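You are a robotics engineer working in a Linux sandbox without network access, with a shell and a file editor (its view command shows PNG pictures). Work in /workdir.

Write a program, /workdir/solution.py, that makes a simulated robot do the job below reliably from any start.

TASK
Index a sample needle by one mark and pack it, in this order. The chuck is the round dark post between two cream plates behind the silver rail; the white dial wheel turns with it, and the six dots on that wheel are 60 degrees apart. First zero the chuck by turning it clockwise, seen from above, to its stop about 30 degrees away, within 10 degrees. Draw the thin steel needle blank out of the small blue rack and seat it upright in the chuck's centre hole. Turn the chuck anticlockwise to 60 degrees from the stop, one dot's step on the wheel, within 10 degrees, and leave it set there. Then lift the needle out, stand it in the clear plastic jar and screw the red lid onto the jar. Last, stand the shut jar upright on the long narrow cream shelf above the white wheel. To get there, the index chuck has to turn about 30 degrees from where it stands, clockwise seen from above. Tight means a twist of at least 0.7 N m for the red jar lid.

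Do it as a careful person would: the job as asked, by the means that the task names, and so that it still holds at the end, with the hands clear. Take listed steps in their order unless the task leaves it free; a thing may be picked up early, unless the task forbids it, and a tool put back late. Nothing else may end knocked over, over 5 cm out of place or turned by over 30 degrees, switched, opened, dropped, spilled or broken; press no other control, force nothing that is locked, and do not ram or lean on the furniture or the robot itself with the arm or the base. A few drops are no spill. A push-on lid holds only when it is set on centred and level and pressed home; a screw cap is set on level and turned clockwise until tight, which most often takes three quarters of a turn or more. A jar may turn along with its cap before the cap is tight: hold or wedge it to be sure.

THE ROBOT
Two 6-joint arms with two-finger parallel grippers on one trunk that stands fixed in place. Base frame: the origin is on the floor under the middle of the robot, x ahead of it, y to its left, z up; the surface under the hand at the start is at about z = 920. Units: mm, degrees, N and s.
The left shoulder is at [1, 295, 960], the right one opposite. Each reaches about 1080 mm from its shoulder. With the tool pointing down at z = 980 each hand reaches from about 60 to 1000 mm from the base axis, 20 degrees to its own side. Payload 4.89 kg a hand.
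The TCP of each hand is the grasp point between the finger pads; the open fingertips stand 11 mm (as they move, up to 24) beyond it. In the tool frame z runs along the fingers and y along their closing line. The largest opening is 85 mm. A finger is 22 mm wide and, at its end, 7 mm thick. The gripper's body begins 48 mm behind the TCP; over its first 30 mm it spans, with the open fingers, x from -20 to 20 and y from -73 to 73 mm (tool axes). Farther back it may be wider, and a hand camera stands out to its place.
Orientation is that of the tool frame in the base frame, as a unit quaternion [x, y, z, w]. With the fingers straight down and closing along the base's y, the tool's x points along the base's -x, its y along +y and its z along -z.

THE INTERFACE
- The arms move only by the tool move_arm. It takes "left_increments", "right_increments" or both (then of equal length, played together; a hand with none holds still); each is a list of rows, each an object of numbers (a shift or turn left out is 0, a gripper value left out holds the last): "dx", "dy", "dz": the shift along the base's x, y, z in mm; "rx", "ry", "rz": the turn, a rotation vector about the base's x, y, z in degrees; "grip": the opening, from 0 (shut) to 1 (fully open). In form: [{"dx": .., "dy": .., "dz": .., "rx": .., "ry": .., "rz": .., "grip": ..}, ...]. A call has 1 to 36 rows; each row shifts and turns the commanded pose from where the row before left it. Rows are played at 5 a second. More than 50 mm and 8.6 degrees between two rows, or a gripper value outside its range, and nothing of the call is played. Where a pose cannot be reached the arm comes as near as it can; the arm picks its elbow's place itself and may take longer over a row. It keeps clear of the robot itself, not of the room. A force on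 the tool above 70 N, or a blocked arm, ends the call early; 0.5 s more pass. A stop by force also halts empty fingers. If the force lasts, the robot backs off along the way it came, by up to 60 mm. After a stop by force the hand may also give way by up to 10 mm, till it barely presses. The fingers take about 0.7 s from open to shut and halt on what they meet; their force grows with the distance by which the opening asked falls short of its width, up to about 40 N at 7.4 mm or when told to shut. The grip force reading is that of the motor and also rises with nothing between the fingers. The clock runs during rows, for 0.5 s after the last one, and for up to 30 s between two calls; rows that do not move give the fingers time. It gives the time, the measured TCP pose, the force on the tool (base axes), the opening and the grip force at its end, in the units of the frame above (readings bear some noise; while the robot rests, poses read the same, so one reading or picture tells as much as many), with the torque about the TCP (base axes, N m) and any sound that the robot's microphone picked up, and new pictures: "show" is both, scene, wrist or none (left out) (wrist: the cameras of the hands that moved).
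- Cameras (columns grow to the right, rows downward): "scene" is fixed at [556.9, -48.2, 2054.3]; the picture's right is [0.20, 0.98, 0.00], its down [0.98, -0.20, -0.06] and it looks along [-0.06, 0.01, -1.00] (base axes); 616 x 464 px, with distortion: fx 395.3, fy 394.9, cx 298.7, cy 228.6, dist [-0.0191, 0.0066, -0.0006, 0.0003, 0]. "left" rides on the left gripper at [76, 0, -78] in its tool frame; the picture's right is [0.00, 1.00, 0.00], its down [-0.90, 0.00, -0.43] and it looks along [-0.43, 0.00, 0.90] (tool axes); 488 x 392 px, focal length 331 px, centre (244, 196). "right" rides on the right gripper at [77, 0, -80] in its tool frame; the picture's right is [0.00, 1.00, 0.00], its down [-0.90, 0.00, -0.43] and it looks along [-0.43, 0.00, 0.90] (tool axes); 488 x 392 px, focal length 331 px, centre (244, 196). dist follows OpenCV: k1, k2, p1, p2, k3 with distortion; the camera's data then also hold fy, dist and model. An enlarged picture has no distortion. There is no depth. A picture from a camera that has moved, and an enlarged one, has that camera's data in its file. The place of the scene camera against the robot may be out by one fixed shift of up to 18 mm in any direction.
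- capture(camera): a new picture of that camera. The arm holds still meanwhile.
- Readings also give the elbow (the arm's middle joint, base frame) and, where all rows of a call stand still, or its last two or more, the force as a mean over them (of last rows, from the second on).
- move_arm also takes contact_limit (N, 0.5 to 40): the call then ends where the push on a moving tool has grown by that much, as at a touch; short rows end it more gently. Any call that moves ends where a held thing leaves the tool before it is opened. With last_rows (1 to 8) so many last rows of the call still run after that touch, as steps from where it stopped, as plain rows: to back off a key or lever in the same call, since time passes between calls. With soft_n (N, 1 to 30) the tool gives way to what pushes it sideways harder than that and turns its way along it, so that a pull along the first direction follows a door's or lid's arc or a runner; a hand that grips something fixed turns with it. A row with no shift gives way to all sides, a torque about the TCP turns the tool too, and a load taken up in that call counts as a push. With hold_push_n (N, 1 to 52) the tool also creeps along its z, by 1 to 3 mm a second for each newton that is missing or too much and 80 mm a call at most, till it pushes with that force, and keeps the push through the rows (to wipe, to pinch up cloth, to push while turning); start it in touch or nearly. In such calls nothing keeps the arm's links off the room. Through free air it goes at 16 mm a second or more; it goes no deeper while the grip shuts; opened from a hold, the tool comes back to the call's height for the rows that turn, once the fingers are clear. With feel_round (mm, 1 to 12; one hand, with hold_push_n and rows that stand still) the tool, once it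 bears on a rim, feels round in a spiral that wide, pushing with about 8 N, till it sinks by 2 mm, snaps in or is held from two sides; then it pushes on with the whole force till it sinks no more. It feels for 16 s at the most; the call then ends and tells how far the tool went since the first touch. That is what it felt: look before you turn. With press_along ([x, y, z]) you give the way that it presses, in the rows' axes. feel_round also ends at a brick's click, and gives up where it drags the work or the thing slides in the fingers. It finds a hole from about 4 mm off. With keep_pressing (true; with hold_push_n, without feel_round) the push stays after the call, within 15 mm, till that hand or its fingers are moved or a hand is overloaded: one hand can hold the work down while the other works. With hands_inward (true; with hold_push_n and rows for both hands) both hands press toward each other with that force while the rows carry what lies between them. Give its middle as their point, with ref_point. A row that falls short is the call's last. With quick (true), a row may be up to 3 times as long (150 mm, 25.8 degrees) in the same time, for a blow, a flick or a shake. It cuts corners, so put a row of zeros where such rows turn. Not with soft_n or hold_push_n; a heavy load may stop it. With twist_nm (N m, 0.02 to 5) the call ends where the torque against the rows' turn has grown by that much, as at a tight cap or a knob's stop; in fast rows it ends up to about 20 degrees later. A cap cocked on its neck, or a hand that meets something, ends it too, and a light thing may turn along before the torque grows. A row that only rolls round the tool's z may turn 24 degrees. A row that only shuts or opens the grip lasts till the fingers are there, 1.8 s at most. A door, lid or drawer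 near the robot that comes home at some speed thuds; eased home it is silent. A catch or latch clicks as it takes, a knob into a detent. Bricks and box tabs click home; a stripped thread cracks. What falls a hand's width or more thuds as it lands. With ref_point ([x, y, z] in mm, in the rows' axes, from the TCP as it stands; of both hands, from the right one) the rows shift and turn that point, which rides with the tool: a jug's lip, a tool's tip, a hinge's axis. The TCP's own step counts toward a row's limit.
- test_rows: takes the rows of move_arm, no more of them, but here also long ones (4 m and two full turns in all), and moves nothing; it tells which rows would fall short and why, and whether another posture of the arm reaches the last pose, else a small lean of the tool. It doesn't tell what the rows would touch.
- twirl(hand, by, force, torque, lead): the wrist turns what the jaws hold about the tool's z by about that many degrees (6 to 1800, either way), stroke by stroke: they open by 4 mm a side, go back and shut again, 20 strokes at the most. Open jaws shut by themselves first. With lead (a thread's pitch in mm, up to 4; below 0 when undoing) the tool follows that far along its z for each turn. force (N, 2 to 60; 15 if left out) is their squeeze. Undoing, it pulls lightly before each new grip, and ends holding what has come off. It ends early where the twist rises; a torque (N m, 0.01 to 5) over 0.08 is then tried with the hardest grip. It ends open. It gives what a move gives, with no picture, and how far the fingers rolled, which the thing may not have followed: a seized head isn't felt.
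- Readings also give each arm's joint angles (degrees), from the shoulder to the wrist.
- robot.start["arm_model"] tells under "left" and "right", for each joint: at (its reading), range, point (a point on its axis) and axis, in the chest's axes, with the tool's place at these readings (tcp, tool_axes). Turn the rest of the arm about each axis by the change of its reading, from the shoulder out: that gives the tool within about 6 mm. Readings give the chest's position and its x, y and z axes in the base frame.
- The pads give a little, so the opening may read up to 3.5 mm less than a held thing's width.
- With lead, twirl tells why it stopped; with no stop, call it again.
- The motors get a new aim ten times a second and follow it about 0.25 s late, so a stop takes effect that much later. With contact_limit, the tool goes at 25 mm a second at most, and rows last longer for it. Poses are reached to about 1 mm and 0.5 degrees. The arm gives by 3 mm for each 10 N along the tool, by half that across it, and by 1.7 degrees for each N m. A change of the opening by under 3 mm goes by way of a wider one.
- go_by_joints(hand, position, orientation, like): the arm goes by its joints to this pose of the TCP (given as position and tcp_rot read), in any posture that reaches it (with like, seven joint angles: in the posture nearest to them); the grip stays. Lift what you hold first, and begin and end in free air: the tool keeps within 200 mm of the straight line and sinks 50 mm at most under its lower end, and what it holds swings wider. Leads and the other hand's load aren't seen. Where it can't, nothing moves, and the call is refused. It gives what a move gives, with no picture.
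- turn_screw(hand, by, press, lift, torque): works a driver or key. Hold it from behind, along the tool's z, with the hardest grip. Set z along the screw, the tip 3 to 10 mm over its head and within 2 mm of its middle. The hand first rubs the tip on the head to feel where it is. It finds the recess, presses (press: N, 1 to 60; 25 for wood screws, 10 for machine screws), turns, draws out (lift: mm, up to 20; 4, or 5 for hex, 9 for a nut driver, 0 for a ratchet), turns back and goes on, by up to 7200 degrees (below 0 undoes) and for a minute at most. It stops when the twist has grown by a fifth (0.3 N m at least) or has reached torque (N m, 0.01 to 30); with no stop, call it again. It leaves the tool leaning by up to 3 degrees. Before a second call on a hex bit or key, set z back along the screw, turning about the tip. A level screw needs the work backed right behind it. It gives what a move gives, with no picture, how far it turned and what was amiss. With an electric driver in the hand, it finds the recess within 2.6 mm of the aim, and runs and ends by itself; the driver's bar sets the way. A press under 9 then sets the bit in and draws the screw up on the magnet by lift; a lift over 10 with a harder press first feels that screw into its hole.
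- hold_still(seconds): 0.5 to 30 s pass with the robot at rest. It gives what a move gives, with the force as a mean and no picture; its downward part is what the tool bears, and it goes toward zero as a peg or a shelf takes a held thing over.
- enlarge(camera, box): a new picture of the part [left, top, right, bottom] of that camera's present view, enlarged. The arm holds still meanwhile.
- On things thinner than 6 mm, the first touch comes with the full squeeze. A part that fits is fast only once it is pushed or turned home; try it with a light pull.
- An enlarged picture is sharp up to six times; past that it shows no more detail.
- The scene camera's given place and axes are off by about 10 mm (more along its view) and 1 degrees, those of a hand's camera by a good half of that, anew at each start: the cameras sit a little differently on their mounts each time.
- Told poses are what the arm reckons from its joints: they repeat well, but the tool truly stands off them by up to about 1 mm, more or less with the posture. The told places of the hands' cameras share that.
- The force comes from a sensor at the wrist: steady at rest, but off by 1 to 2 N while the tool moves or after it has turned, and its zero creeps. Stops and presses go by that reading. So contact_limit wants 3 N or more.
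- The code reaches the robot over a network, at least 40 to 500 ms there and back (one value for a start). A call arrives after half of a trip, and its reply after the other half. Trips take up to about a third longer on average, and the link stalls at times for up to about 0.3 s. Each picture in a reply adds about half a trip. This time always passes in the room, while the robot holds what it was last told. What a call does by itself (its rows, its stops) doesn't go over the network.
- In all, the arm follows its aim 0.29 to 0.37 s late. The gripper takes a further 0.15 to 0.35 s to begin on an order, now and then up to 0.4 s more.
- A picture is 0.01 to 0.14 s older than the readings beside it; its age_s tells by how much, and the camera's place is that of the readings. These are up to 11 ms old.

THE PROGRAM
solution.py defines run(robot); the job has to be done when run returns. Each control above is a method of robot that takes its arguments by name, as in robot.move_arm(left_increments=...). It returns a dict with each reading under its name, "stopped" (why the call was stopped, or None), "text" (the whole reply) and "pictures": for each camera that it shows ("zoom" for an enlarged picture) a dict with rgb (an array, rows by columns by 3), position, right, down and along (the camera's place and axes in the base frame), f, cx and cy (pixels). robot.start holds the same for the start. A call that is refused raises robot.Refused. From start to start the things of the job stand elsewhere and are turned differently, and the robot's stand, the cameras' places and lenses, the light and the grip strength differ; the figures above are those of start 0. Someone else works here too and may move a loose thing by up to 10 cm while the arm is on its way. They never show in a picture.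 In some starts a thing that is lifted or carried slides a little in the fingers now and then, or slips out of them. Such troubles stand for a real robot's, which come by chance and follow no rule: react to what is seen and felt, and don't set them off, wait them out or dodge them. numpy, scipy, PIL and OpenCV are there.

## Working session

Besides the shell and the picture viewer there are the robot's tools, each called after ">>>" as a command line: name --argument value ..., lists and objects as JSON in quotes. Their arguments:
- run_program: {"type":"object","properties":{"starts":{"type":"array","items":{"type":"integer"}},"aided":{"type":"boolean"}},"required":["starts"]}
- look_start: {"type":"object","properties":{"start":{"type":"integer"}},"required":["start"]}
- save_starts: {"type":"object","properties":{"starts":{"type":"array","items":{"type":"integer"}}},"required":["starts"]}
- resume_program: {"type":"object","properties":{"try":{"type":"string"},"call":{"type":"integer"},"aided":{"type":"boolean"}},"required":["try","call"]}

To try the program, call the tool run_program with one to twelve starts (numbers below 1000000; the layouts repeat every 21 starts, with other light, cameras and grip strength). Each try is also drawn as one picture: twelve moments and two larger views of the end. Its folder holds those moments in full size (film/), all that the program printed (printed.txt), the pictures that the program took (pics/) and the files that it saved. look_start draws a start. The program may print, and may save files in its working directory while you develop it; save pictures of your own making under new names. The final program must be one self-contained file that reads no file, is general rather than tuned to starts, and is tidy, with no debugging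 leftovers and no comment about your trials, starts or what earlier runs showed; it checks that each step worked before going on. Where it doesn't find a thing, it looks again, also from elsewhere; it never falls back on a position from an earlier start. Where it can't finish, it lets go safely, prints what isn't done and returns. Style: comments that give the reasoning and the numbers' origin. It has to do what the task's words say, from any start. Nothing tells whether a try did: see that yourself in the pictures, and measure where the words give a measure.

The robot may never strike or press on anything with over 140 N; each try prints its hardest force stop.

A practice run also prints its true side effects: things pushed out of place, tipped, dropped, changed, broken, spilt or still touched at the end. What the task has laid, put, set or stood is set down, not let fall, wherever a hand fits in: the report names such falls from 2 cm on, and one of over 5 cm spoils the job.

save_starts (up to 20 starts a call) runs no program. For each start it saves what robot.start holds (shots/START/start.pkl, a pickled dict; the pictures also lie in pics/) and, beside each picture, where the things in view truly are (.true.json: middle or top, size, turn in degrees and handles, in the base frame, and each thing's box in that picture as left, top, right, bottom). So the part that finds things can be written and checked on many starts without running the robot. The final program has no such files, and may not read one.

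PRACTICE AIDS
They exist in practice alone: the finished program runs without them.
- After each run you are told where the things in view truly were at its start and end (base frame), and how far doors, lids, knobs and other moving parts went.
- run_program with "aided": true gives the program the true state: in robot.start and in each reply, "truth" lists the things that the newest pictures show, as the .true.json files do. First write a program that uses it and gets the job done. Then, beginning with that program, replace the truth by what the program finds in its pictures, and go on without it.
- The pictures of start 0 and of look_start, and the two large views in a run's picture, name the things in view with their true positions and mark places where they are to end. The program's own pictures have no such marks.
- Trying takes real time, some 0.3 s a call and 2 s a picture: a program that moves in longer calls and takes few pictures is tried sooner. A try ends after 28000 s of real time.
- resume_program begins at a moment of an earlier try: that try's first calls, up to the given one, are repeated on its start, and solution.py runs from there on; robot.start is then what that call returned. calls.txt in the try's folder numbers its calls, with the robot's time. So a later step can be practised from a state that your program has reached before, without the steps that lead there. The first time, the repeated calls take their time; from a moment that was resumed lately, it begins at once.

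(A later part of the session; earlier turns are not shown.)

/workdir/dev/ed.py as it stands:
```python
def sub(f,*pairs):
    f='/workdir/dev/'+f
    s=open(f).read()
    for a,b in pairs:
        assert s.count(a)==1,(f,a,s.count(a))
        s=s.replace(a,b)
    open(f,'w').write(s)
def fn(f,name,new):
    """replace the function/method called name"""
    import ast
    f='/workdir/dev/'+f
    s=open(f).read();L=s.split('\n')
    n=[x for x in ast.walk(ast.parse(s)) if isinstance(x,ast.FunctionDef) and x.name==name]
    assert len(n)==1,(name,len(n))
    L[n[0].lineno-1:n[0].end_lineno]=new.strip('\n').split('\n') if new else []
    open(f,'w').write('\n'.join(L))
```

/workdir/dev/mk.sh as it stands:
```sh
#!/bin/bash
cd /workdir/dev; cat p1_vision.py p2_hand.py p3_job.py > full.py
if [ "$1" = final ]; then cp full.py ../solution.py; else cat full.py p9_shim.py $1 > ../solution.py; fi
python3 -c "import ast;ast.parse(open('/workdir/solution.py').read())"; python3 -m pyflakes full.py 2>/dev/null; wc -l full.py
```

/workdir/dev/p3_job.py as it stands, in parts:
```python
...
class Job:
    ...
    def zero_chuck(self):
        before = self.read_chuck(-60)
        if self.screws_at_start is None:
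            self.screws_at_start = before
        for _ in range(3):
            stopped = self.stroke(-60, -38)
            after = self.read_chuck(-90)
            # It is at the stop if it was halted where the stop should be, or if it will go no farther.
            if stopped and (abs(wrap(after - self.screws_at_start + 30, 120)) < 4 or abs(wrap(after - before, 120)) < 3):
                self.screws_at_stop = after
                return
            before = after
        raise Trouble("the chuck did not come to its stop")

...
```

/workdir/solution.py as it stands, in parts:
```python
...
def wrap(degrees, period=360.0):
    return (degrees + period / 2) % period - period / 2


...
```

```bash
sed -n 960,1424p /workdir/solution.py
```

```text
        """The pose at which the held needle hangs plumb with its end at a point."""
        axes = tool(self.machine_yaw)
        axes = swing(axes @ (self.tip - self.pinch), -Z) @ axes
        return point - axes @ self.tip, axes

    def push_needle_in(self, offset):
        """Lower the held needle at the bore, plus an offset. True if it has come down on the bore's floor."""
        hand = self.right
        eye, sight = self.sight_tip()
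        self.tip = eye + sight * (self.tip[2] - eye[2])
        bore = at_height(self.chuck, CHUCK_TOP)
        # The needle may have slid out by as much as the fingers held of it.
        hand.go(*self.aim_needle(bore + (DEEP_HOLD + 8) * Z))
        # The bore leaves 1 mm all round. Measured by the same camera as the needle's end, their errors cancel.
        found = find_bore(hand.close_up(bore, 60), bore, 4)
        hand.settle(self.tip, (bore if found is None else found) + offset)
        if not hand.feel((CHUCK_TOP - BORE_DEPTH - 30 - hand.to_base(self.tip)[2]) * Z, pace=2.5):
            raise Trouble("the needle does not meet the chuck")
        sunk = CHUCK_TOP - hand.to_base(self.tip)[2]
        if sunk > BORE_DEPTH - 14:
            # A needle that has gone into the bore shows above it, and not below.
            view = hand.close_up(bore, 60)
            above, below = (trace_needle(view, bore + low * Z, bore + high * Z, 3.0, 3.0)[2]
                            for low, high in ((3, 22), (-35, -12)))
            if above > max(NEEDLE_CLARITY, 2 * below):
                return True
        # It has landed beside the bore, and that touch tells where its end lies on the line of sight.
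        held = np.clip(FINGERTIP + NEEDLE_LENGTH - self.tip[2] + sunk, 0, DEEP_HOLD + 4)
        self.tip = eye + sight * (FINGERTIP + NEEDLE_LENGTH - held - eye[2])
        return False

    def seat_needle(self):
        hand = self.right
        if hand.load is None:
            self.search(find_open_jar, "jar")
            needle = self.needle_in_rack()
            if needle is not None:
                self.draw_needle(*needle, RACK_DEPTH, DEEP_HOLD, to=needle[0])
            elif hand.has_dropped and self.needle_in_chuck() is not None:
                return
            else:
                self.rescue_needle(DEEP_HOLD)
        if not any(map(self.push_needle_in, [0 * X] * 3 + list(0.8 * heading(np.arange(0.0, 360, 60))))):
            raise Trouble("the needle does not go into the chuck")
        hand.release(NEEDLE_OPENING)
        hand.go(hand.position + 45 * Z, pace=15.0)
        if self.needle_in_chuck() is None:
            raise Trouble("the needle is not to be seen in the chuck")

    def stand_needle_in_jar(self):
        hand, rim = self.right, BENCH + JAR_HEIGHT
        if hand.load is None:
            needle = self.needle_in_chuck()
            if needle is not None:
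                self.draw_needle(*needle, BORE_DEPTH, TOP_HOLD, to=self.rail - 120 * heading(self.machine_yaw))
            elif self.needle_is_in_jar():
                return
            else:
                self.rescue_needle(TOP_HOLD)
        # The hand looks from beside the jar, where the needle doesn't hide the ring.
        jar = self.hover_over(find_open_jar, "jar", aside=-55 * Y)
        hand.go(at_height(jar, TRAVEL - 10))
        hand.go(at_height(jar, rim + FINGERTIP + 20), pace=25.0)
        jar = self.confirm(find_open_jar, "jar", BENCH + RING_HEIGHT)
        # The fingers go 25 mm down the neck; from 28 mm on they can catch in it. The needle then has 13 mm to go.
        if hand.feel(at_height(jar, rim + FINGERTIP - 25) - hand.position, pace=4.0):
            if hand.to_base(self.tip)[2] > BENCH + JAR_FLOOR + 15:
                raise Trouble("the needle does not go down into the jar")
            hand.go(hand.position + 1.5 * Z)
        hand.release(2 * NEEDLE_RADIUS + 5.0)
        # Shut again, the fingers leave the neck with most room, and tell if the needle has clung to them.
        hand.go(hand.position + 8 * Z, pace=3.0)
        hand.release(0.0)
        hand.go(at_height(jar, rim + 70), pace=8.0)
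        if hand.spans(2 * NEEDLE_RADIUS):
            hand.load = 2 * NEEDLE_RADIUS
            raise Trouble("the needle has stayed in the fingers")
        if not self.needle_is_in_jar():
            raise Trouble("the needle is not to be seen in the jar")

    # ---- the jar and its lid

    def take_lid(self):
        hand = self.right
        self.hover_over(find_open_jar, "jar")
        self.make_room(self.hover_over(find_lid, "lid"), LID_RADIUS)
        lid = self.seen.pop(find_lid)      # it is no obstacle to its own picking
        yaw = max(sorted(range(-105, 151, 15), key=abs),
                  key=lambda yaw: self.elbow_room(lid + LID_HOLD * Z, tool(yaw), LID_OPENING))
        self.seen[find_lid] = lid
        hand.go(at_height(lid, TRAVEL - 60), tool(yaw), opening=LID_OPENING)
        hand.go(self.confirm(find_lid, "lid", BENCH) + 65 * Z, pace=12.0, contact_limit=8)
        upside_down = hand.has_dropped and self.lid_is_hollow()
        hand.go(self.confirm(find_lid, "lid", BENCH) + LID_HOLD * Z, pace=5.0, contact_limit=8)
        hand.pick(2 * LID_RADIUS, "lid")
        if upside_down:
            self.right_lid()

    def hold_jar(self):
        """The left hand takes the jar by its body, while the right one watches from the other side."""
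        right, left = self.right, self.left
        self.park_left()
        jar = self.hover_over(find_open_jar, "jar", aside=20 * X - 70 * Y)
        right.go(at_height(right.position, TRAVEL - 60))
        # At JAR_HOLD the hand's underside clears the rack, and 10 mm short of the jar's axis
        # its camera clears the other hand's fingers.
        axes = sideways_tool(jar)
        self.swing_left(-bearing(jar - LEFT_SHOULDER))
        left.go(jar + 240 * Z - 90 * axes[:, 2], axes, opening=FULL_OPENING)
        for short in (70, 10):
            jar = self.confirm(find_open_jar, "jar", BENCH + RING_HEIGHT)
            left.go(jar + JAR_HOLD * Z - short * axes[:, 2], pace=12.0, contact_limit=8)
        left.grip(2 * JAR_RADIUS, "jar")

    def wind_wrist(self, angle):
        """Roll the right hand until its last joint stands at this angle; it has 175 degrees each way."""
        self.right.twist(self.right.read("joint angles")[6] - angle, 8.0)

    def find_lid_on_rim(self):
        near = self.seen[find_open_jar] + (JAR_HEIGHT + LID_THICKNESS / 2) * Z
        return find_red_round(self.right.look(), near, 35, LID_RADIUS, LID_THICKNESS, False)

    def retake_lid_from_rim(self):
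        """Pick the lid up again if it has slipped out onto the jar that the left hand holds."""
        hand, jar = self.right, self.seen[find_open_jar]
        hand.go(jar + (JAR_HEIGHT + 75) * Z, opening=LID_OPENING)
        lid = self.find_lid_on_rim()
        if lid is not None:
            hand.go(at_height(lid, BENCH + JAR_HEIGHT + LID_HOLD - 2), pace=5.0, contact_limit=8)
            hand.pick(2 * LID_RADIUS, "lid")

    def set_lid_on(self):
        hand, rim = self.right, BENCH + JAR_HEIGHT
        if hand.load is None and self.left.spans(2 * JAR_RADIUS):
            self.retake_lid_from_rim()
        if hand.load is None:
            self.clear_hands()
            self.take_lid()
        if not self.left.spans(2 * JAR_RADIUS):
            self.hold_jar()
        hand.rise(rim + 75)
        self.wind_wrist(-165)
        hand.go(at_height(self.seen[find_open_jar], rim + 75) - 58 * hand.axes[:, 0])
        jar = self.confirm(find_open_jar, "jar", BENCH + RING_HEIGHT, play=10.0)
        # The lid may have slid in the fingers. Touched down off centre it rests on the rim, at a known
        # height, and hides the red ring, so the camera can tell just where it is.
        hand.go(at_height(jar, rim + LID_HOLD + 18) + 12 * hand.axes[:, 0], pace=20.0)
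        if not hand.feel(-55 * Z, pace=2.5):
            raise Trouble("the lid does not meet the jar")
        on_rim, lid = hand.position, self.find_lid_on_rim()
        lid = on_rim if lid is None else lid
        hand.go(on_rim + at_height(jar - lid, 3), pace=5.0, draw=3 * Z)
        hand.feel(-25 * Z)
        # Centred, the lid sinks 8 mm over the neck before its thread bears.
        if hand.position[2] > on_rim[2] - 5:
            hand.play([[0]] * 3, hold_push_n=10, feel_round=5)
        if hand.position[2] > on_rim[2] - 5:
            raise Trouble("the lid does not go over the jar's neck")
        self.seen[find_shut_jar] = at_height(hand.position - (on_rim - lid), BENCH)
        hand.loosen()

    def regrip_lid(self, wrist):
        """Take the lid on the jar by its whole height. Gives what the torque sensor read with the hand free."""
        hand = self.right
        hand.loosen()
        self.wind_wrist(wrist)
        hand.go(self.seen[find_shut_jar] + (LID_HEIGHT + 12) * Z, swing(hand.axes[:, 2], -Z) @ hand.axes, pace=5.0)
        free = hand.read("moment")[2]
        hand.grip(2 * LID_RADIUS, "lid")
        return free

    def screw_down(self):
        """Turn the lid clockwise until it seats, with a new grip whenever the wrist runs out."""
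        hand = self.right
        for _ in range(3):
            self.regrip_lid(-165)
            # The thread is about 250 degrees long. Near its end the pace is so slow that the arm's lag adds 0.2 N m.
            stopped = any(hand.twist(-degrees, pace, hold_push_n=8, twist_nm=0.35)
                          for degrees, pace in ((180, 6.0), (68, 2.0), (68, 2.0)))
            turned = hand.read("joint angles")[6] + 165
            if stopped and self.lid_turn + turned < 150:
                hand.twist(turned, 6.0)
                raise Trouble("the lid binds before it is down")
            self.lid_turn += turned
            if stopped:
                return
        raise Trouble("the lid's thread does not take")

    def tighten(self):
        """Twist the seated lid on in small steps, reading the twist that it bears after each.

        The jar can slip by some 10 degrees in the left hand before it holds, so a dip is no reason to stop.
        """
        hand, twist = self.right, 0.0
        free = self.regrip_lid(min(hand.read("joint angles")[6], 100))
        for _ in range(25):
            hand.twist(-2.0, 2.5)
            twist = max(twist, hand.read("moment")[2] - free)
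            if twist > TIGHT + 0.3:
                break
        hand.loosen()
        if twist < TIGHT + 0.05:
            raise Trouble(f"the lid took only {twist:.2f} N m")

    def clear_hands(self):
        self.right.rise()
        self.wind_wrist(self.right.read("joint angles")[0])
        self.park_left()

    def sees_lid_over(self, spot):
        """Whether the lid shows where it would on a jar that stands upright at this place."""
        view = self.right.look()
        across = np.linspace(-22, 22, 12)[:, None, None] * unit(np.cross(Z, spot - view.origin))
        return np.mean(view.sample(view.redness(), spot + across + (LID_HEIGHT + np.c_[-4:5]) * Z) > 0.3) > 0.8

    def take_shut_jar(self):
        """The shelf is out of reach with the fingers straight down, so the hand leans by 45 degrees."""
        hand = self.right
        self.clear_hands()
        if not self.can_find(find_shut_jar):
            self.rescue_jar()
        jar = self.seen[find_shut_jar]
        # Coming from the left keeps the wrist away from its own shoulder, and yet short of the other arm.
        axes = tool(1.5 * bearing(jar - RIGHT_SHOULDER) - 85, 45)
        hold = jar + SHELVING_HOLD * Z
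        hand.go(hold - 70 * axes[:, 2] + 70 * Z, axes, opening=FULL_OPENING)
        hand.go(hold - 70 * axes[:, 2], pace=12.0, contact_limit=8)
        if not self.sees_lid_over(jar):
            raise Trouble("the shut jar has moved")
        hand.go(hold, pace=15.0)
        hand.pick(2 * JAR_RADIUS, "shut jar")

    def leave_shelf(self):
        """Let go and draw back. True if the jar stands on the shelf."""
        hand = self.right
        hand.release(FULL_OPENING)
        hand.back_off(110)
        standing = self.sees_lid_over(self.shelf)
        hand.go(np.array(BENCH_LOOKOUTS[0]), tool())
        return standing

    def shelve_jar(self):
        hand = self.right
        if hand.load is None:
            if apart(hand.position, self.shelf) < 20 and self.leave_shelf():
                return
            self.take_shut_jar()
        # The jar can slide down by 35 mm and still be held, so it is carried 40 mm over the shelf.
        # Pointing straight away from its shoulder, the hand reaches farthest.
        over_shelf = self.shelf + (SHELVING_HOLD + 40) * Z
        hand.go(at_height(hand.position, over_shelf[2]))
        hand.go(over_shelf, tool(bearing(self.shelf - RIGHT_SHOULDER), 45))
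        if not hand.feel(-70 * Z, pace=3.0):
            raise Trouble("the jar does not meet the shelf")
        if not self.leave_shelf():
            raise Trouble("the jar does not stand on the shelf")

    # ---- things that have fallen

    def find_fallen_needle(self, view, near, reach):
        for rod in find_bright_rods(view, near, reach):
            # The bench's edge and the rail's have bright lines of their own, which all run along the rail.
            along_rail = abs(wrap(rod[2] - self.machine_yaw - 90, 180)) < 5
            nearest, farthest = (BENCH_FRONT - 45, CHAIN_FRONT) if along_rail else (BENCH_FRONT, 0)
            if farthest < self.before_rail(rod) < nearest:
                return rod
        return None

    def look_along(self, finder, name, near, aside=0.0):
        """Measure a lying thing from over its own line, or from so far aside, toward the middle of the bench.

        Gives the finder's answer, the handy yaw of its line, and the camera's place.
        """
        yaw = handy(near[2])
        across = heading(yaw + 90) * np.copysign(aside, (HANDOVER - near) @ heading(yaw + 90))
        self.right.go(at_height(near, TRAVEL - 110) + across, tool(yaw))
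        view = self.right.look()
        found = finder(view, near, 40)
        if found is None or apart(found, near) > 30:
            raise Trouble(f"the {name} has moved")
        return found, yaw + wrap(found[2] - yaw, 180), view.origin

    def sight_fallen_needle(self):
        """The needle's middle, yaw and slope, for one end may rest on something. Each view gives a plane."""
        finder = self.find_fallen_needle
        rod, yaw, eye = self.look_along(finder, "needle", self.hover_over(finder, "needle"))
        other_rod, other_yaw, other_eye = self.look_along(finder, "needle", rod, aside=90.0)
        ray, other_ray = (at_height(seen, BENCH + NEEDLE_RADIUS) - origin
                          for seen, origin in ((rod, eye), (other_rod, other_eye)))
        normal, other_normal = np.cross(ray, heading(yaw)), np.cross(other_ray, heading(other_yaw))
        way = unit(np.cross(normal, other_normal))
        way *= np.sign(way @ heading(yaw))
        middle = eye + ray * ((other_eye - eye) @ other_normal) / (ray @ other_normal)
        return middle, bearing(way), np.degrees(np.arcsin(way[2]))

    def roll_over(self, hold, yaw, lean, rolls, width, name):
        """Pass the right hand's load to the left, which rolls it about its own level line of approach.

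        The left takes it at `hold`, a point in the right tool's frame, with the right hand at `yaw` from that line.
        It goes from the first of `rolls` to the second; a growing roll brings up what lay to the line's left.
        """
        right, left = self.right, self.left
        line = bearing(sideways_tool(HANDOVER)[:, 2])
        self.righting = True
        right.go(at_height(right.position, HANDOVER[2] + FINGERTIP), draw=20 * Z)
        for part in sorted({90, yaw}):      # by way of 90 degrees the wrist never runs out
            right.go(HANDOVER - tool(line + part, lean) @ hold, tool(line + part, lean))
        self.swing_left(-bearing(HANDOVER - LEFT_SHOULDER))
        axes = turn(heading(line), rolls[0]) @ sideways_tool(HANDOVER)
        left.go(HANDOVER - 90 * axes[:, 2], axes, opening=min(width + 40, 78))
        left.go(HANDOVER - 10 * axes[:, 2], pace=15.0)
        # As the left shuts it may pull the thing out of the right's fingers, and that is no mishap.
        carried, right.load = right.load, None
        left.release(0.0)
        right.release(carried + 9)
        right.go(right.position + 160 * Z, tool(line + yaw), draw=30 * Z)
        left.pick(width, name)
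        if left.play(steps(0 * X, turn(heading(line), (rolls[1] - rolls[0]) / 2), 1.0) * 2,
                     ref_point=(HANDOVER - left.position).tolist()):
            raise Trouble(f"the {name} met something as it was turned")

    def pick_up_needle(self):
        """Pinch the fallen needle. Gives its middle (tool frame), the hand's lean against it and its longer side."""
        hand = self.right
        self.can_find(find_lid)
        self.hover_over(find_open_jar, "jar")
        rod = self.hover_over(self.find_fallen_needle, "needle")
        # The hand will lean back from the machine, or forward where the shoulder is near.
        sense = 1 if apart(rod, RIGHT_SHOULDER) > 450 else -1
        self.make_room(rod - 30 * sense * heading(handy(rod[2])), NEEDLE_LENGTH / 2)
        middle, yaw, slope = self.sight_fallen_needle()

        def grasp(lean, along):
            axes = tool(yaw, lean)
            corner = np.array([10 * np.sign(lean), 0, FINGERTIP - 1])
            return middle + along * X @ turn(Y, slope) @ turn(Z, -yaw) - axes @ corner, axes

        # On the flat the pads' level edges squeeze so thin a thing out again, while their corners hold it,
        # the better the more the hand leans.
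        leans = [0] if abs(slope) > 10 else [35 * sense, 20 * sense]
        choices = [(lean, np.sign(lean - slope) * along) for lean in leans for along in (-5, -15, 15, -30, 30, -45, 45)]
        lean, along = max(choices, key=lambda choice: self.elbow_room(*grasp(*choice), 14))
        position, axes = grasp(lean, along)
        hand.go(at_height(position, hand.position[2]), axes, opening=14.0)
        hand.go(at_height(position, max(position[2], RAIL_TOP + FINGERTIP) + 15))
        # The fingertips bear on what the needle lies on with some 12 N, or they would ride over it.
        press = 5 * Z * hand.feel(position - 15 * Z - hand.position, pace=2.5)
        hand.play([-press])
        hand.pick(2 * NEEDLE_RADIUS, "needle")
        hand.play([press])
        return hand.to_tool(middle) * [1, 0, 1], lean - slope, -np.sign(along)

    def rescue_needle(self, hold):
        """Pick up the fallen needle, have the left hand turn it upright, and take it by its top again."""
        hand = self.right
        middle, lean, side = self.pick_up_needle()
        # The left hand takes the longer end, 20 mm short of its tip.
        end = middle + side * (NEEDLE_LENGTH / 2 - 20) * X @ tool(0, lean)
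        # With half of its lean the right arm neither runs out of reach nor crowds its shoulder.
        self.roll_over(end, 90, lean / 2, (side * 90 - lean / 2, 0), 2 * NEEDLE_RADIUS, "needle")
        # The shut fingertips find the height of its top.
        hand.go(HANDOVER + (NEEDLE_LENGTH + FINGERTIP + 5) * Z, opening=0.0)
        if not hand.feel(-50 * Z):
            raise Trouble("the needle's top is not to be felt")
        top = hand.to_base(FINGERTIP * Z)
        hand.go(hand.position + 5 * Z)
        hand.release(NEEDLE_OPENING)
        self.pinch_needle(top, Z, hold)
        self.righting = False
        self.park_left()

    def lid_is_hollow(self):
        """Whether the lid under the hand lies upside down: then shut fingertips find no top at its height."""
        hand = self.right
        start = hand.position
        hand.release(0.0)
        hollow = not hand.feel((BENCH + LID_THICKNESS - 6 + FINGERTIP - start[2]) * Z)
        hand.go(start)
        hand.release(LID_OPENING)
        return hollow

    def right_lid(self):
        hand = self.right
        self.roll_over((LID_HOLD - LID_THICKNESS / 2) * Z - 12 * X, 180, 0, (-90, 90), LID_THICKNESS, "lid")
        lid = HANDOVER + 12 * hand.axes[:, 0] - LID_THICKNESS / 2 * Z
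        hand.go(lid + 65 * Z, opening=LID_OPENING)
        hand.go(lid + LID_HOLD * Z, pace=5.0, contact_limit=8)
        hand.pick(2 * LID_RADIUS, "lid")
        self.righting = False
        self.park_left()

    def rescue_jar(self):
        """Pick up the fallen shut jar near its foot, and have the left hand stand it on the bench."""
        hand = self.right
        jar, yaw, _ = self.look_along(find_lying_jar, "shut jar", self.hover_over(find_lying_jar, "shut jar"))
        hand.go(at_height(jar, hand.position[2]) - 40 * heading(jar[2]), tool(yaw), opening=78.0)
        # The fingertips meet what the jar lies on at about the same time as the palm meets the jar.
        hand.feel((BENCH - hand.position[2]) * Z, pace=4.0)
        hand.go(hand.position + 10 * Z)
        hand.pick(2 * JAR_RADIUS, "shut jar")
        side = 1 if hand.axes[:, 0] @ heading(jar[2]) > 0 else -1
        self.roll_over(side * 65 * X, 90, 0, (side * 90, 0), 2 * JAR_RADIUS, "shut jar")
        self.left.go(at_height(self.left.position, BENCH + JAR_HOLD + 35))
        if not self.left.feel(-55 * Z):
            raise Trouble("the shut jar does not meet the bench")
        self.righting = False
        self.park_left()
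        self.seen[find_shut_jar] = HANDOVER
        self.hover_over(find_shut_jar, "shut jar")

    # ---- trouble

    def persist(self, step):
        """Do a step; after a mishap, begin it anew from what is then seen and felt."""
        for remaining in reversed(range(TRIES)):
            try:
                if self.righting:
                    self.let_go()
                elif self.right.load is None:
                    self.right.loosen()
                return step()
            except (Trouble, ValueError) as trouble:      # the latter from a fit that had nothing to go on
                if not remaining:
                    raise Trouble(trouble) from None

    def let_go(self):
        """Set down what the hands carry and take them clear."""
        right, left = self.right, self.left
        if right.load is None:
            right.loosen()
            right.rise()
        if left.load is not None:
            left.feel(at_height(left.position, BENCH + JAR_HOLD) - left.position, pace=4.0)
        self.park_left()
        if right.load is not None:
            position, axes = right.picked_at
            right.play(steps(max(TRAVEL - right.position[2], 0) * Z, np.eye(3), 20.0))
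            self.wind_wrist(right.read("joint angles")[0])
            right.go(at_height(position, TRAVEL), axes)
            right.feel(position - right.position, pace=4.0)
            right.loosen()
            right.back_off(70)
        self.righting = False


def run(robot):
    job = Job(robot)
    plan = [("clearing the left arm", job.park_left),
            ("finding the chuck and the shelf", job.find_machine),
            ("zeroing the chuck", job.zero_chuck),
            ("seating the needle in the chuck", job.seat_needle),
            ("indexing the chuck", job.index_chuck),
            ("standing the needle in the jar", job.stand_needle_in_jar),
            ("setting the lid on the jar", job.set_lid_on),
            ("screwing the lid down", job.screw_down),
            ("tightening the lid", job.tighten),
            ("standing the jar on the shelf", job.shelve_jar)]
    for number, (_, step) in enumerate(plan):
        try:
            job.persist(step)
        except Trouble as trouble:
            print(f"Stopped: {trouble}. Not done:", "; ".join(name for name, _ in plan[number:]))
            with suppress(Trouble):
                job.let_go()
            return
```

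```bash
cd /workdir/dev && python3 - <<'E'
from ed import sub
sub('p3_job.py',("""            if stopped and (abs(wrap(after - self.screws_at_start + 30, 120)) < 4 or abs(wrap(after - before, 120)) < 3):
""","""            from_stop, turned = wrap(after - self.screws_at_start + 30, 120), wrap(after - before, 120)
            if stopped and (abs(from_stop) < 4 or abs(turned) < 3):
"""))
E
./mk.sh final; awk 'length>120' ../solution.py | wc -l; tail -5 ../solution.py; md5sum ../solution.py; cp ../solution.py final_v1.py
```

```text
1425 full.py
0
        except Trouble as trouble:
            print(f"Stopped: {trouble}. Not done:", "; ".join(name for name, _ in plan[number:]))
            with suppress(Trouble):
                job.let_go()
            return
cac52add649ecb1faaf8ea612639b7c9  ../solution.py
```

>>> run_program --starts '[14700,14701,14702,14703,14704,14705,14706,14707,14708,14709,14710,14711]'

```text
start 14700: the program ran to its end; ended at 320 s after 178 calls; force stops 0; side effects: none; picture: runs/061_start14700/film.png
truly, at the start (base frame, mm): index chuck middle [685.0, -183.0, 1006.0], turned to 30.0 degrees (shut 0.0, open 240.0); needle blank middle [366.0, 167.0, 986.0], turned -90.0 degrees; index chuck bore top [685.0, -183.0, 1000.0], turned -60.0 degrees; needle jar middle [459.0, 0.0, 994.0], turned 25.0 degrees; narrow feed shelf top [800.0, -40.0, 1078.0], turned -90.0 degrees; blue needle rack middle [400.0, 169.0, 942.0], turned 0.0 degrees; banded card pack middle [402.0, 295.0, 957.0], turned -90.0 degrees; card holder middle [400.0, 295.0, 950.0], turned -90.0 degrees; white index wheel middle [654.0, 18.0, 975.0], turned to 30.0 degrees (shut 0.0, open 240.0); red jar lid middle [380.0, -200.0, 927.0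], turned -90.0 degrees; needle pallet middle [711.0, -372.0, 1196.0], turned -90.0 degrees; needle pallet middle [710.0, -371.0, 1176.0], turned -91.0 degrees
truly, at the end (base frame, mm): index chuck middle [685.0, -183.0, 1006.0], turned to 60.9 degrees (shut 0.0, open 240.0); needle blank middle [795.0, -34.0, 1141.0], turned 82.0 degrees; index chuck bore top [685.0, -183.0, 1000.0], turned -29.0 degrees; needle jar middle [802.0, -26.0, 1152.0], turned 82.0 degrees; narrow feed shelf top [800.0, -40.0, 1078.0], turned -90.0 degrees; blue needle rack middle [401.0, 169.0, 942.0], turned 0.0 degrees; banded card pack middle [402.0, 295.0, 957.0], turned -90.0 degrees; white index wheel middle [654.0, 18.0, 975.0], turned to 60.9 degrees (shut 0.0, open 240.0); red jar lid middle [802.0, -26.0, 1222.0], turned -104.0 degrees; card holder middle [400.0, 295.0, 950.0], turned -90.0 degrees
truly, parts that move: index chuck turns from 0 (shut) to 240 (open) degrees: 30 at the start, 0.3 to 60.9 on the way, 60.9 at the end; white index wheel turns from 0 (shut) to 240 (open) degrees: 30 at the start, 0.3 to 60.9 on the way, 60.9 at the end

start 14701: the program ran to its end; ended at 378 s after 180 calls; force stops 0; side effects: none; picture: runs/061_start14701/film.png
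truly, at the start (base frame, mm): index chuck middle [685.0, -133.0, 1006.0], turned to 30.0 degrees (shut 0.0, open 240.0); needle blank middle [366.0, 202.0, 986.0], turned -90.0 degrees; index chuck bore top [685.0, -133.0, 1000.0], turned -60.0 degrees; needle jar middle [486.0, -3.0, 994.0], turned -132.0 degrees; narrow feed shelf top [800.0, 10.0, 1078.0], turned -90.0 degrees; blue needle rack middle [400.0, 204.0, 942.0], turned 0.0 degrees; banded card pack middle [402.0, 345.0, 957.0], turned -90.0 degrees; card holder middle [400.0, 345.0, 950.0], turned -90.0 degrees; red jar lid middle [380.0, -150.0, 927.0], turned -90.0 degrees; needle pallet middle [711.0, -322.0, 1196.0], turned -90.0 degrees; needle pallet middle [710.0, -321.0, 1176.0], turned -91.0 degrees; needle pallet middle [711.0, -323.0, 1155.0], turned -90.0 degrees; white index wheel middle [654.0, 68.0, 975.0], turned to 30.0 degrees (shut 0.0, open 240.0); needle pallet middle [710.0, -322.0, 1135.0], turned -90.0 degrees; needle pallet middle [711.0, -321.0, 1114.0], turned -91.0 degrees
truly, at the end (base frame, mm): index chuck middle [685.0, -133.0, 1006.0], turned to 60.5 degrees (shut 0.0, open 240.0); needle blank middle [801.0, 10.0, 1141.0], turned 81.0 degrees; index chuck bore top [685.0, -133.0, 1000.0], turned -30.0 degrees; needle jar middle [800.0, 21.0, 1152.0], turned -85.0 degrees; narrow feed shelf top [800.0, 10.0, 1078.0], turned -90.0 degrees; banded card pack middle [402.0, 345.0, 957.0], turned -90.0 degrees; card holder middle [400.0, 345.0, 950.0], turned -90.0 degrees; blue needle rack middle [401.0, 204.0, 942.0], turned 0.0 degrees; red jar lid middle [800.0, 21.0, 1222.0], turned -125.0 degrees; white index wheel middle [654.0, 68.0, 975.0], turned to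 60.5 degrees (shut 0.0, open 240.0)
truly, parts that move: index chuck turns from 0 (shut) to 240 (open) degrees: 30 at the start, 0.2 to 60.5 on the way, 60.5 at the end; white index wheel turns from 0 (shut) to 240 (open) degrees: 30 at the start, 0.2 to 60.5 on the way, 60.5 at the end

start 14702: the program ran to its end; ended at 371 s after 193 calls; force stops 0; side effects: none; picture: runs/061_start14702/film.png
truly, at the start (base frame, mm): index chuck middle [685.0, -133.0, 1006.0], turned to 30.0 degrees (shut 0.0, open 240.0); needle blank middle [366.0, 109.0, 986.0], turned -90.0 degrees; index chuck bore top [685.0, -133.0, 1000.0], turned -60.0 degrees; needle jar middle [328.0, -66.0, 994.0], turned -30.0 degrees; narrow feed shelf top [800.0, 10.0, 1078.0], turned -90.0 degrees; blue needle rack middle [400.0, 111.0, 942.0], turned 0.0 degrees; banded card pack middle [402.0, 345.0, 957.0], turned -90.0 degrees; white index wheel middle [654.0, 68.0, 975.0], turned to 30.0 degrees (shut 0.0, open 240.0); card holder middle [400.0, 345.0, 950.0], turned -90.0 degrees; red jar lid middle [380.0, -150.0, 927.0], turned -90.0 degrees; needle pallet middle [711.0, -322.0, 1196.0], turned -90.0 degrees; needle pallet middle [710.0, -321.0, 1176.0], turned -90.0 degrees; needle pallet middle [711.0, -323.0, 1155.0], turned -89.0 degrees
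truly, at the end (base frame, mm): index chuck middle [685.0, -133.0, 1006.0], turned to 61.4 degrees (shut 0.0, open 240.0); needle blank middle [797.0, 32.0, 1141.0], turned -16.0 degrees; index chuck bore top [685.0, -133.0, 1000.0], turned -29.0 degrees; needle jar middle [800.0, 21.0, 1152.0], turned 13.0 degrees; blue needle rack middle [401.0, 110.0, 942.0], turned 1.0 degrees; banded card pack middle [402.0, 345.0, 957.0], turned -90.0 degrees; card holder middle [400.0, 345.0, 950.0], turned -90.0 degrees; red jar lid middle [800.0, 21.0, 1222.0], turned -111.0 degrees; white index wheel middle [654.0, 68.0, 975.0], turned to 61.4 degrees (shut 0.0, open 240.0)
truly, parts that move: index chuck turns from 0 (shut) to 240 (open) degrees: 30 at the start, 0.3 to 61.4 on the way, 61.4 at the end; white index wheel turns from 0 (shut) to 240 (open) degrees: 30 at the start, 0.3 to 61.4 on the way, 61.4 at the end

start 14703: the program ran to its end; ended at 348 s after 180 calls; force stops 0; side effects: none; picture: runs/061_start14703/film.png
truly, at the start (base frame, mm): index chuck middle [685.0, -183.0, 1006.0], turned to 30.0 degrees (shut 0.0, open 240.0); needle blank middle [415.0, 98.0, 986.0], turned -90.0 degrees; index chuck bore top [685.0, -183.0, 1000.0], turned -60.0 degrees; needle jar middle [334.0, -26.0, 994.0], turned 120.0 degrees; narrow feed shelf top [800.0, -40.0, 1078.0], turned -90.0 degrees; blue needle rack middle [449.0, 100.0, 942.0], turned 0.0 degrees; red jar lid middle [380.0, -200.0, 927.0], turned -90.0 degrees; banded card pack middle [402.0, 295.0, 957.0], turned -90.0 degrees; card holder middle [400.0, 295.0, 950.0], turned -90.0 degrees; white index wheel middle [654.0, 18.0, 975.0], turned to 30.0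 degrees (shut 0.0, open 240.0); needle pallet middle [711.0, -372.0, 1196.0], turned -90.0 degrees; needle pallet middle [710.0, -371.0, 1176.0], turned -91.0 degrees
truly, at the end (base frame, mm): index chuck middle [685.0, -183.0, 1006.0], turned to 60.9 degrees (shut 0.0, open 240.0); needle blank middle [788.0, -30.0, 1141.0], turned -21.0 degrees; index chuck bore top [685.0, -183.0, 1000.0], turned -29.0 degrees; needle jar middle [799.0, -29.0, 1152.0], turned 156.0 degrees; narrow feed shelf top [800.0, -40.0, 1078.0], turned -90.0 degrees; blue needle rack middle [449.0, 99.0, 942.0], turned 0.0 degrees; banded card pack middle [402.0, 295.0, 957.0], turned -90.0 degrees; red jar lid middle [799.0, -29.0, 1222.0], turned -118.0 degrees; white index wheel middle [654.0, 18.0, 975.0], turned to 60.9 degrees (shut 0.0, open 240.0); card holder middle [400.0, 295.0, 950.0], turned -90.0 degrees
truly, parts that move: index chuck turns from 0 (shut) to 240 (open) degrees: 30 at the start, 0.6 to 60.9 on the way, 60.9 at the end; white index wheel turns from 0 (shut) to 240 (open) degrees: 30 at the start, 0.6 to 60.9 on the way, 60.9 at the end

start 14704: the program ran to its end; ended at 378 s after 175 calls; force stops 0; side effects: none; picture: runs/061_start14704/film.png
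truly, at the start (base frame, mm): index chuck middle [685.0, -133.0, 1006.0], turned to 30.0 degrees (shut 0.0, open 240.0); needle blank middle [366.0, 183.0, 986.0], turned -90.0 degrees; index chuck bore top [685.0, -133.0, 1000.0], turned -60.0 degrees; needle jar middle [430.0, -11.0, 994.0], turned -74.0 degrees; narrow feed shelf top [800.0, 10.0, 1078.0], turned -90.0 degrees; needle pallet middle [711.0, -322.0, 1196.0], turned -90.0 degrees; needle pallet middle [710.0, -321.0, 1176.0], turned -91.0 degrees; needle pallet middle [711.0, -323.0, 1155.0], turned -90.0 degrees; needle pallet middle [710.0, -322.0, 1135.0], turned -90.0 degrees; blue needle rack middle [400.0, 185.0, 942.0], turned 0.0 degrees; needle pallet middle [711.0, -321.0, 1114.0], turned -91.0 degrees; red jar lid middle [380.0, -150.0, 927.0], turned -90.0 degrees; needle pallet middle [710.0, -323.0, 1094.0], turned -90.0 degrees; needle pallet middle [711.0, -322.0, 1073.0], turned -90.0 degrees; needle pallet middle [710.0, -321.0, 1053.0], turned -91.0 degrees; banded card pack middle [402.0, 345.0, 957.0], turned -90.0 degrees
truly, at the end (base frame, mm): index chuck middle [685.0, -133.0, 1006.0], turned to 59.8 degrees (shut 0.0, open 240.0); needle blank middle [804.0, 30.0, 1141.0], turned -8.0 degrees; index chuck bore top [685.0, -133.0, 1000.0], turned -30.0 degrees; needle jar middle [800.0, 21.0, 1152.0], turned -18.0 degrees; banded card pack middle [402.0, 345.0, 957.0], turned -90.0 degrees; blue needle rack middle [401.0, 184.0, 942.0], turned 1.0 degrees; card holder middle [400.0, 345.0, 950.0], turned -90.0 degrees; red jar lid middle [800.0, 21.0, 1222.0], turned -102.0 degrees; white index wheel middle [654.0, 68.0, 975.0], turned to 59.8 degrees (shut 0.0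, open 240.0)
truly, parts that move: index chuck turns from 0 (shut) to 240 (open) degrees: 30 at the start, 0.4 to 59.8 on the way, 59.8 at the end; white index wheel turns from 0 (shut) to 240 (open) degrees: 30 at the start, 0.4 to 59.8 on the way, 59.8 at the end

start 14705: the program ran to its end; ended at 366 s after 195 calls; force stops 0; side effects: none; picture: runs/061_start14705/film.png
truly, at the start (base frame, mm): index chuck middle [685.0, -183.0, 1006.0], turned to 30.0 degrees (shut 0.0, open 240.0); needle blank middle [366.0, 140.0, 986.0], turned -90.0 degrees; index chuck bore top [685.0, -183.0, 1000.0], turned -60.0 degrees; needle jar middle [460.0, -161.0, 994.0], turned -113.0 degrees; narrow feed shelf top [800.0, -40.0, 1078.0], turned -90.0 degrees; blue needle rack middle [400.0, 142.0, 942.0], turned 0.0 degrees; red jar lid middle [380.0, -200.0, 927.0], turned -90.0 degrees; banded card pack middle [402.0, 295.0, 957.0], turned -90.0 degrees; needle pallet middle [711.0, -372.0, 1196.0], turned -90.0 degrees; white index wheel middle [654.0, 18.0, 975.0], turned to 30.0 degrees (shut 0.0, open 240.0); needle pallet middle [710.0, -371.0, 1176.0], turned -91.0 degrees; card holder middle [400.0, 295.0, 950.0], turned -90.0 degrees; needle pallet middle [711.0, -373.0, 1155.0], turned -90.0 degrees
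truly, at the end (base frame, mm): index chuck middle [685.0, -183.0, 1006.0], turned to 60.7 degrees (shut 0.0, open 240.0); needle blank middle [812.0, -27.0, 1141.0], turned 93.0 degrees; index chuck bore top [685.0, -183.0, 1000.0], turned -29.0 degrees; needle jar middle [800.0, -28.0, 1152.0], turned -51.0 degrees; blue needle rack middle [400.0, 142.0, 942.0], turned 0.0 degrees; banded card pack middle [402.0, 295.0, 957.0], turned -90.0 degrees; red jar lid middle [800.0, -28.0, 1222.0], turned -110.0 degrees; white index wheel middle [654.0, 18.0, 975.0], turned to 60.7 degrees (shut 0.0, open 240.0); card holder middle [400.0, 295.0, 950.0], turned -90.0 degrees
truly, parts that move: index chuck turns from 0 (shut) to 240 (open) degrees: 30 at the start, 0.1 to 60.7 on the way, 60.7 at the end; white index wheel turns from 0 (shut) to 240 (open) degrees: 30 at the start, 0.1 to 60.7 on the way, 60.7 at the end

start 14706: the program ran to its end; ended at 393 s after 176 calls; force stops 0; side effects: none; picture: runs/061_start14706/film.png
truly, at the start (base frame, mm): index chuck middle [685.0, -133.0, 1006.0], turned to 30.0 degrees (shut 0.0, open 240.0); needle blank middle [366.0, 205.0, 986.0], turned -90.0 degrees; index chuck bore top [685.0, -133.0, 1000.0], turned -60.0 degrees; needle jar middle [487.0, -7.0, 994.0], turned 88.0 degrees; narrow feed shelf top [800.0, 10.0, 1078.0], turned -90.0 degrees; blue needle rack middle [400.0, 207.0, 942.0], turned 0.0 degrees; red jar lid middle [380.0, -150.0, 927.0], turned -90.0 degrees; banded card pack middle [402.0, 345.0, 957.0], turned -90.0 degrees; needle pallet middle [711.0, -322.0, 1196.0], turned -90.0 degrees; card holder middle [400.0, 345.0, 950.0], turned -90.0 degrees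; white index wheel middle [654.0, 68.0, 975.0], turned to 30.0 degrees (shut 0.0, open 240.0); needle pallet middle [711.0, -321.0, 1114.0], turned -91.0 degrees; needle pallet middle [710.0, -323.0, 1094.0], turned -90.0 degrees; needle pallet middle [711.0, -322.0, 1073.0], turned -90.0 degrees
truly, at the end (base frame, mm): index chuck middle [685.0, -133.0, 1006.0], turned to 61.2 degrees (shut 0.0, open 240.0); needle blank middle [796.0, 14.0, 1141.0], turned 86.0 degrees; index chuck bore top [685.0, -133.0, 1000.0], turned -29.0 degrees; needle jar middle [801.0, 23.0, 1152.0], turned 150.0 degrees; narrow feed shelf top [800.0, 10.0, 1078.0], turned -90.0 degrees; banded card pack middle [402.0, 345.0, 957.0], turned -90.0 degrees; card holder middle [400.0, 345.0, 950.0], turned -90.0 degrees; blue needle rack middle [401.0, 207.0, 942.0], turned 0.0 degrees; red jar lid middle [801.0, 23.0, 1222.0], turned -101.0 degrees; white index wheel middle [654.0, 68.0, 975.0], turned to 61.2 degrees (shut 0.0, open 240.0)
truly, parts that move: index chuck turns from 0 (shut) to 240 (open) degrees: 30 at the start, 0.4 to 61.2 on the way, 61.2 at the end; white index wheel turns from 0 (shut) to 240 (open) degrees: 30 at the start, 0.4 to 61.2 on the way, 61.2 at the end

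start 14707: the program ran to its end; ended at 389 s after 194 calls; force stops 0; side effects: none; picture: runs/061_start14707/film.png
truly, at the start (base frame, mm): index chuck middle [685.0, -133.0, 1006.0], turned to 30.0 degrees (shut 0.0, open 240.0); needle blank middle [366.0, 125.0, 986.0], turned -90.0 degrees; index chuck bore top [685.0, -133.0, 1000.0], turned -60.0 degrees; needle jar middle [488.0, -180.0, 994.0], turned -124.0 degrees; narrow feed shelf top [800.0, 10.0, 1078.0], turned -90.0 degrees; needle pallet middle [711.0, -323.0, 1155.0], turned -90.0 degrees; needle pallet middle [710.0, -322.0, 1135.0], turned -90.0 degrees; needle pallet middle [711.0, -321.0, 1114.0], turned -91.0 degrees; blue needle rack middle [400.0, 127.0, 942.0], turned 0.0 degrees; needle pallet middle [710.0, -323.0, 1094.0], turned -90.0 degrees; needle pallet middle [711.0, -322.0, 1073.0], turned -90.0 degrees; needle pallet middle [710.0, -321.0, 1053.0], turned -91.0 degrees; needle pallet middle [711.0, -323.0, 1033.0], turned -90.0 degrees; needle pallet middle [710.0, -322.0, 1012.0], turned -90.0 degrees; needle pallet middle [711.0, -321.0, 992.0], turned -91.0 degrees; red jar lid middle [380.0, -150.0, 927.0], turned -90.0 degrees
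truly, at the end (base frame, mm): index chuck middle [685.0, -133.0, 1006.0], turned to 59.8 degrees (shut 0.0, open 240.0); needle blank middle [798.0, 30.0, 1141.0], turned 140.0 degrees; index chuck bore top [685.0, -133.0, 1000.0], turned -30.0 degrees; needle jar middle [795.0, 22.0, 1152.0], turned -29.0 degrees; narrow feed shelf top [800.0, 10.0, 1078.0], turned -90.0 degrees; blue needle rack middle [400.0, 127.0, 942.0], turned 0.0 degrees; banded card pack middle [402.0, 345.0, 957.0], turned -90.0 degrees; card holder middle [400.0, 345.0, 950.0], turned -90.0 degrees; red jar lid middle [795.0, 22.0, 1222.0], turned -91.0 degrees; white index wheel middle [654.0, 68.0, 975.0], turned to 59.8 degrees (shut 0.0, open 240.0)
truly, parts that move: index chuck turns from 0 (shut) to 240 (open) degrees: 30 at the start, 0.3 to 59.8 on the way, 59.8 at the end; white index wheel turns from 0 (shut) to 240 (open) degrees: 30 at the start, 0.3 to 59.8 on the way, 59.8 at the end; shuttle carriage slides from 0 (shut) to 600 (open) mm: 0 at the start, 0 to 0 on the way, 0 at the end

start 14708: the program ran to its end; ended at 337 s after 178 calls; force stops 0; side effects: none; picture: runs/061_start14708/film.png
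truly, at the start (base frame, mm): index chuck middle [685.0, -133.0, 1006.0], turned to 30.0 degrees (shut 0.0, open 240.0); needle blank middle [401.0, 148.0, 986.0], turned -90.0 degrees; index chuck bore top [685.0, -133.0, 1000.0], turned -60.0 degrees; needle jar middle [460.0, 18.0, 994.0], turned 148.0 degrees; narrow feed shelf top [800.0, 10.0, 1078.0], turned -90.0 degrees; blue needle rack middle [435.0, 150.0, 942.0], turned 0.0 degrees; red jar lid middle [380.0, -150.0, 927.0], turned -90.0 degrees; white index wheel middle [654.0, 68.0, 975.0], turned to 30.0 degrees (shut 0.0, open 240.0); needle pallet middle [711.0, -322.0, 1196.0], turned -90.0 degrees; banded card pack middle [402.0, 345.0, 957.0], turned -90.0 degrees; needle pallet middle [710.0, -321.0, 1176.0], turned -90.0 degrees; needle pallet middle [711.0, -323.0, 1155.0], turned -89.0 degrees; card holder middle [400.0, 345.0, 950.0], turned -90.0 degrees; needle pallet middle [710.0, -322.0, 1135.0], turned -90.0 degrees; needle pallet middle [711.0, -321.0, 1114.0], turned -91.0 degrees
truly, at the end (base frame, mm): index chuck middle [685.0, -133.0, 1006.0], turned to 61.0 degrees (shut 0.0, open 240.0); needle blank middle [798.0, 12.0, 1141.0], turned -6.0 degrees; index chuck bore top [685.0, -133.0, 1000.0], turned -29.0 degrees; needle jar middle [799.0, 23.0, 1152.0], turned -157.0 degrees; banded card pack middle [402.0, 345.0, 957.0], turned -90.0 degrees; blue needle rack middle [435.0, 150.0, 942.0], turned 0.0 degrees; card holder middle [400.0, 345.0, 950.0], turned -90.0 degrees; red jar lid middle [799.0, 23.0, 1222.0], turned -101.0 degrees; white index wheel middle [654.0, 68.0, 975.0], turned to 61.0 degrees (shut 0.0, open 240.0)
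truly, parts that move: index chuck turns from 0 (shut) to 240 (open) degrees: 30 at the start, 0.4 to 61 on the way, 61 at the end; white index wheel turns from 0 (shut) to 240 (open) degrees: 30 at the start, 0.4 to 61 on the way, 61 at the end

start 14709: the program ran to its end; ended at 762 s after 391 calls; force stops 0; side effects: none; picture: runs/061_start14709/film.png
truly, at the start (base frame, mm): index chuck middle [685.0, -133.0, 1006.0], turned to 30.0 degrees (shut 0.0, open 240.0); needle blank middle [366.0, 220.0, 986.0], turned -90.0 degrees; index chuck bore top [685.0, -133.0, 1000.0], turned -60.0 degrees; needle jar middle [398.0, 104.0, 994.0], turned 128.0 degrees; narrow feed shelf top [800.0, 10.0, 1078.0], turned -90.0 degrees; needle pallet middle [711.0, -322.0, 1196.0], turned -90.0 degrees; needle pallet middle [710.0, -321.0, 1176.0], turned -90.0 degrees; needle pallet middle [711.0, -323.0, 1155.0], turned -89.0 degrees; needle pallet middle [710.0, -322.0, 1135.0], turned -90.0 degrees; needle pallet middle [711.0, -321.0, 1114.0], turned -91.0 degrees; red jar lid middle [380.0, -150.0, 927.0], turned -90.0 degrees; needle pallet middle [710.0, -323.0, 1094.0], turned -90.0 degrees; needle pallet middle [711.0, -322.0, 1073.0], turned -90.0 degrees; needle pallet middle [710.0, -321.0, 1053.0], turned -90.0 degrees; needle pallet middle [711.0, -323.0, 1033.0], turned -90.0 degrees; blue needle rack middle [400.0, 222.0, 942.0], turned 0.0 degrees
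truly, at the end (base frame, mm): index chuck middle [685.0, -133.0, 1006.0], turned to 60.6 degrees (shut 0.0, open 240.0); needle blank middle [811.0, 24.0, 1141.0], turned 119.0 degrees; index chuck bore top [685.0, -133.0, 1000.0], turned -29.0 degrees; needle jar middle [801.0, 23.0, 1152.0], turned -175.0 degrees; narrow feed shelf top [800.0, 10.0, 1078.0], turned -90.0 degrees; banded card pack middle [402.0, 345.0, 957.0], turned -90.0 degrees; card holder middle [400.0, 345.0, 950.0], turned -90.0 degrees; blue needle rack middle [400.0, 222.0, 942.0], turned 0.0 degrees; red jar lid middle [801.0, 23.0, 1222.0], turned -125.0 degrees; white index wheel middle [654.0, 68.0, 975.0], turned to 60.6 degrees (shut 0.0, open 240.0)
truly, parts that move: index chuck turns from 0 (shut) to 240 (open) degrees: 30 at the start, 0.3 to 60.7 on the way, 60.6 at the end; white index wheel turns from 0 (shut) to 240 (open) degrees: 30 at the start, 0.3 to 60.7 on the way, 60.6 at the end

start 14710: the program ran to its end; ended at 321 s after 179 calls; force stops 0; side effects: none; picture: runs/061_start14710/film.png
truly, at the start (base frame, mm): index chuck middle [685.0, -133.0, 1006.0], turned to 30.0 degrees (shut 0.0, open 240.0); needle blank middle [366.0, 206.0, 986.0], turned -90.0 degrees; index chuck bore top [685.0, -133.0, 1000.0], turned -60.0 degrees; needle jar middle [433.0, 55.0, 994.0], turned 176.0 degrees; narrow feed shelf top [800.0, 10.0, 1078.0], turned -90.0 degrees; blue needle rack middle [400.0, 208.0, 942.0], turned 0.0 degrees; banded card pack middle [402.0, 345.0, 957.0], turned -90.0 degrees; card holder middle [400.0, 345.0, 950.0], turned -90.0 degrees; red jar lid middle [380.0, -150.0, 927.0], turned -90.0 degrees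; needle pallet middle [711.0, -322.0, 1196.0], turned -90.0 degrees; needle pallet middle [710.0, -321.0, 1176.0], turned -91.0 degrees; needle pallet middle [711.0, -323.0, 1155.0], turned -90.0 degrees; white index wheel middle [654.0, 68.0, 975.0], turned to 30.0 degrees (shut 0.0, open 240.0); needle pallet middle [710.0, -322.0, 1135.0], turned -90.0 degrees; needle pallet middle [711.0, -321.0, 1114.0], turned -91.0 degrees
truly, at the end (base frame, mm): index chuck middle [685.0, -133.0, 1006.0], turned to 60.2 degrees (shut 0.0, open 240.0); needle blank middle [790.0, 26.0, 1141.0], turned -9.0 degrees; index chuck bore top [685.0, -133.0, 1000.0], turned -30.0 degrees; needle jar middle [801.0, 23.0, 1152.0], turned -136.0 degrees; narrow feed shelf top [800.0, 10.0, 1078.0], turned -90.0 degrees; banded card pack middle [402.0, 345.0, 957.0], turned -90.0 degrees; card holder middle [400.0, 345.0, 950.0], turned -90.0 degrees; blue needle rack middle [400.0, 208.0, 942.0], turned 0.0 degrees; red jar lid middle [801.0, 23.0, 1222.0], turned -105.0 degrees; white index wheel middle [654.0, 68.0, 975.0], turned to 60.2 degrees (shut 0.0, open 240.0)
truly, parts that move: index chuck turns from 0 (shut) to 240 (open) degrees: 30 at the start, 0.3 to 60.2 on the way, 60.2 at the end; white index wheel turns from 0 (shut) to 240 (open) degrees: 30 at the start, 0.3 to 60.2 on the way, 60.2 at the end

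start 14711: the program ran to its end; ended at 350 s after 191 calls; force stops 0; side effects: none; picture: runs/061_start14711/film.png
truly, at the start (base frame, mm): index chuck middle [685.0, -133.0, 1006.0], turned to 30.0 degrees (shut 0.0, open 240.0); needle blank middle [440.0, 149.0, 986.0], turned -90.0 degrees; index chuck bore top [685.0, -133.0, 1000.0], turned -60.0 degrees; needle jar middle [401.0, -229.0, 994.0], turned 21.0 degrees; narrow feed shelf top [800.0, 10.0, 1078.0], turned -90.0 degrees; blue needle rack middle [477.0, 150.0, 942.0], turned 0.0 degrees; red jar lid middle [380.0, -150.0, 927.0], turned -90.0 degrees; white index wheel middle [654.0, 68.0, 975.0], turned to 30.0 degrees (shut 0.0, open 240.0); needle pallet middle [711.0, -322.0, 1196.0], turned -90.0 degrees; banded card pack middle [402.0, 345.0, 957.0], turned -90.0 degrees; needle pallet middle [710.0, -321.0, 1176.0], turned -90.0 degrees; card holder middle [400.0, 345.0, 950.0], turned -90.0 degrees; needle pallet middle [711.0, -323.0, 1155.0], turned -89.0 degrees
truly, at the end (base frame, mm): index chuck middle [685.0, -133.0, 1006.0], turned to 60.3 degrees (shut 0.0, open 240.0); needle blank middle [805.0, 32.0, 1141.0], turned 32.0 degrees; index chuck bore top [685.0, -133.0, 1000.0], turned -30.0 degrees; needle jar middle [801.0, 23.0, 1152.0], turned 113.0 degrees; narrow feed shelf top [800.0, 10.0, 1078.0], turned -90.0 degrees; banded card pack middle [402.0, 345.0, 957.0], turned -90.0 degrees; blue needle rack middle [477.0, 150.0, 942.0], turned 0.0 degrees; card holder middle [400.0, 345.0, 950.0], turned -90.0 degrees; red jar lid middle [801.0, 23.0, 1222.0], turned -101.0 degrees; white index wheel middle [654.0, 68.0, 975.0],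 turned to 60.3 degrees (shut 0.0, open 240.0)
truly, parts that move: index chuck turns from 0 (shut) to 240 (open) degrees: 30 at the start, 0.3 to 60.3 on the way, 60.3 at the end; white index wheel turns from 0 (shut) to 240 (open) degrees: 30 at the start, 0.3 to 60.3 on the way, 60.3 at the end
```

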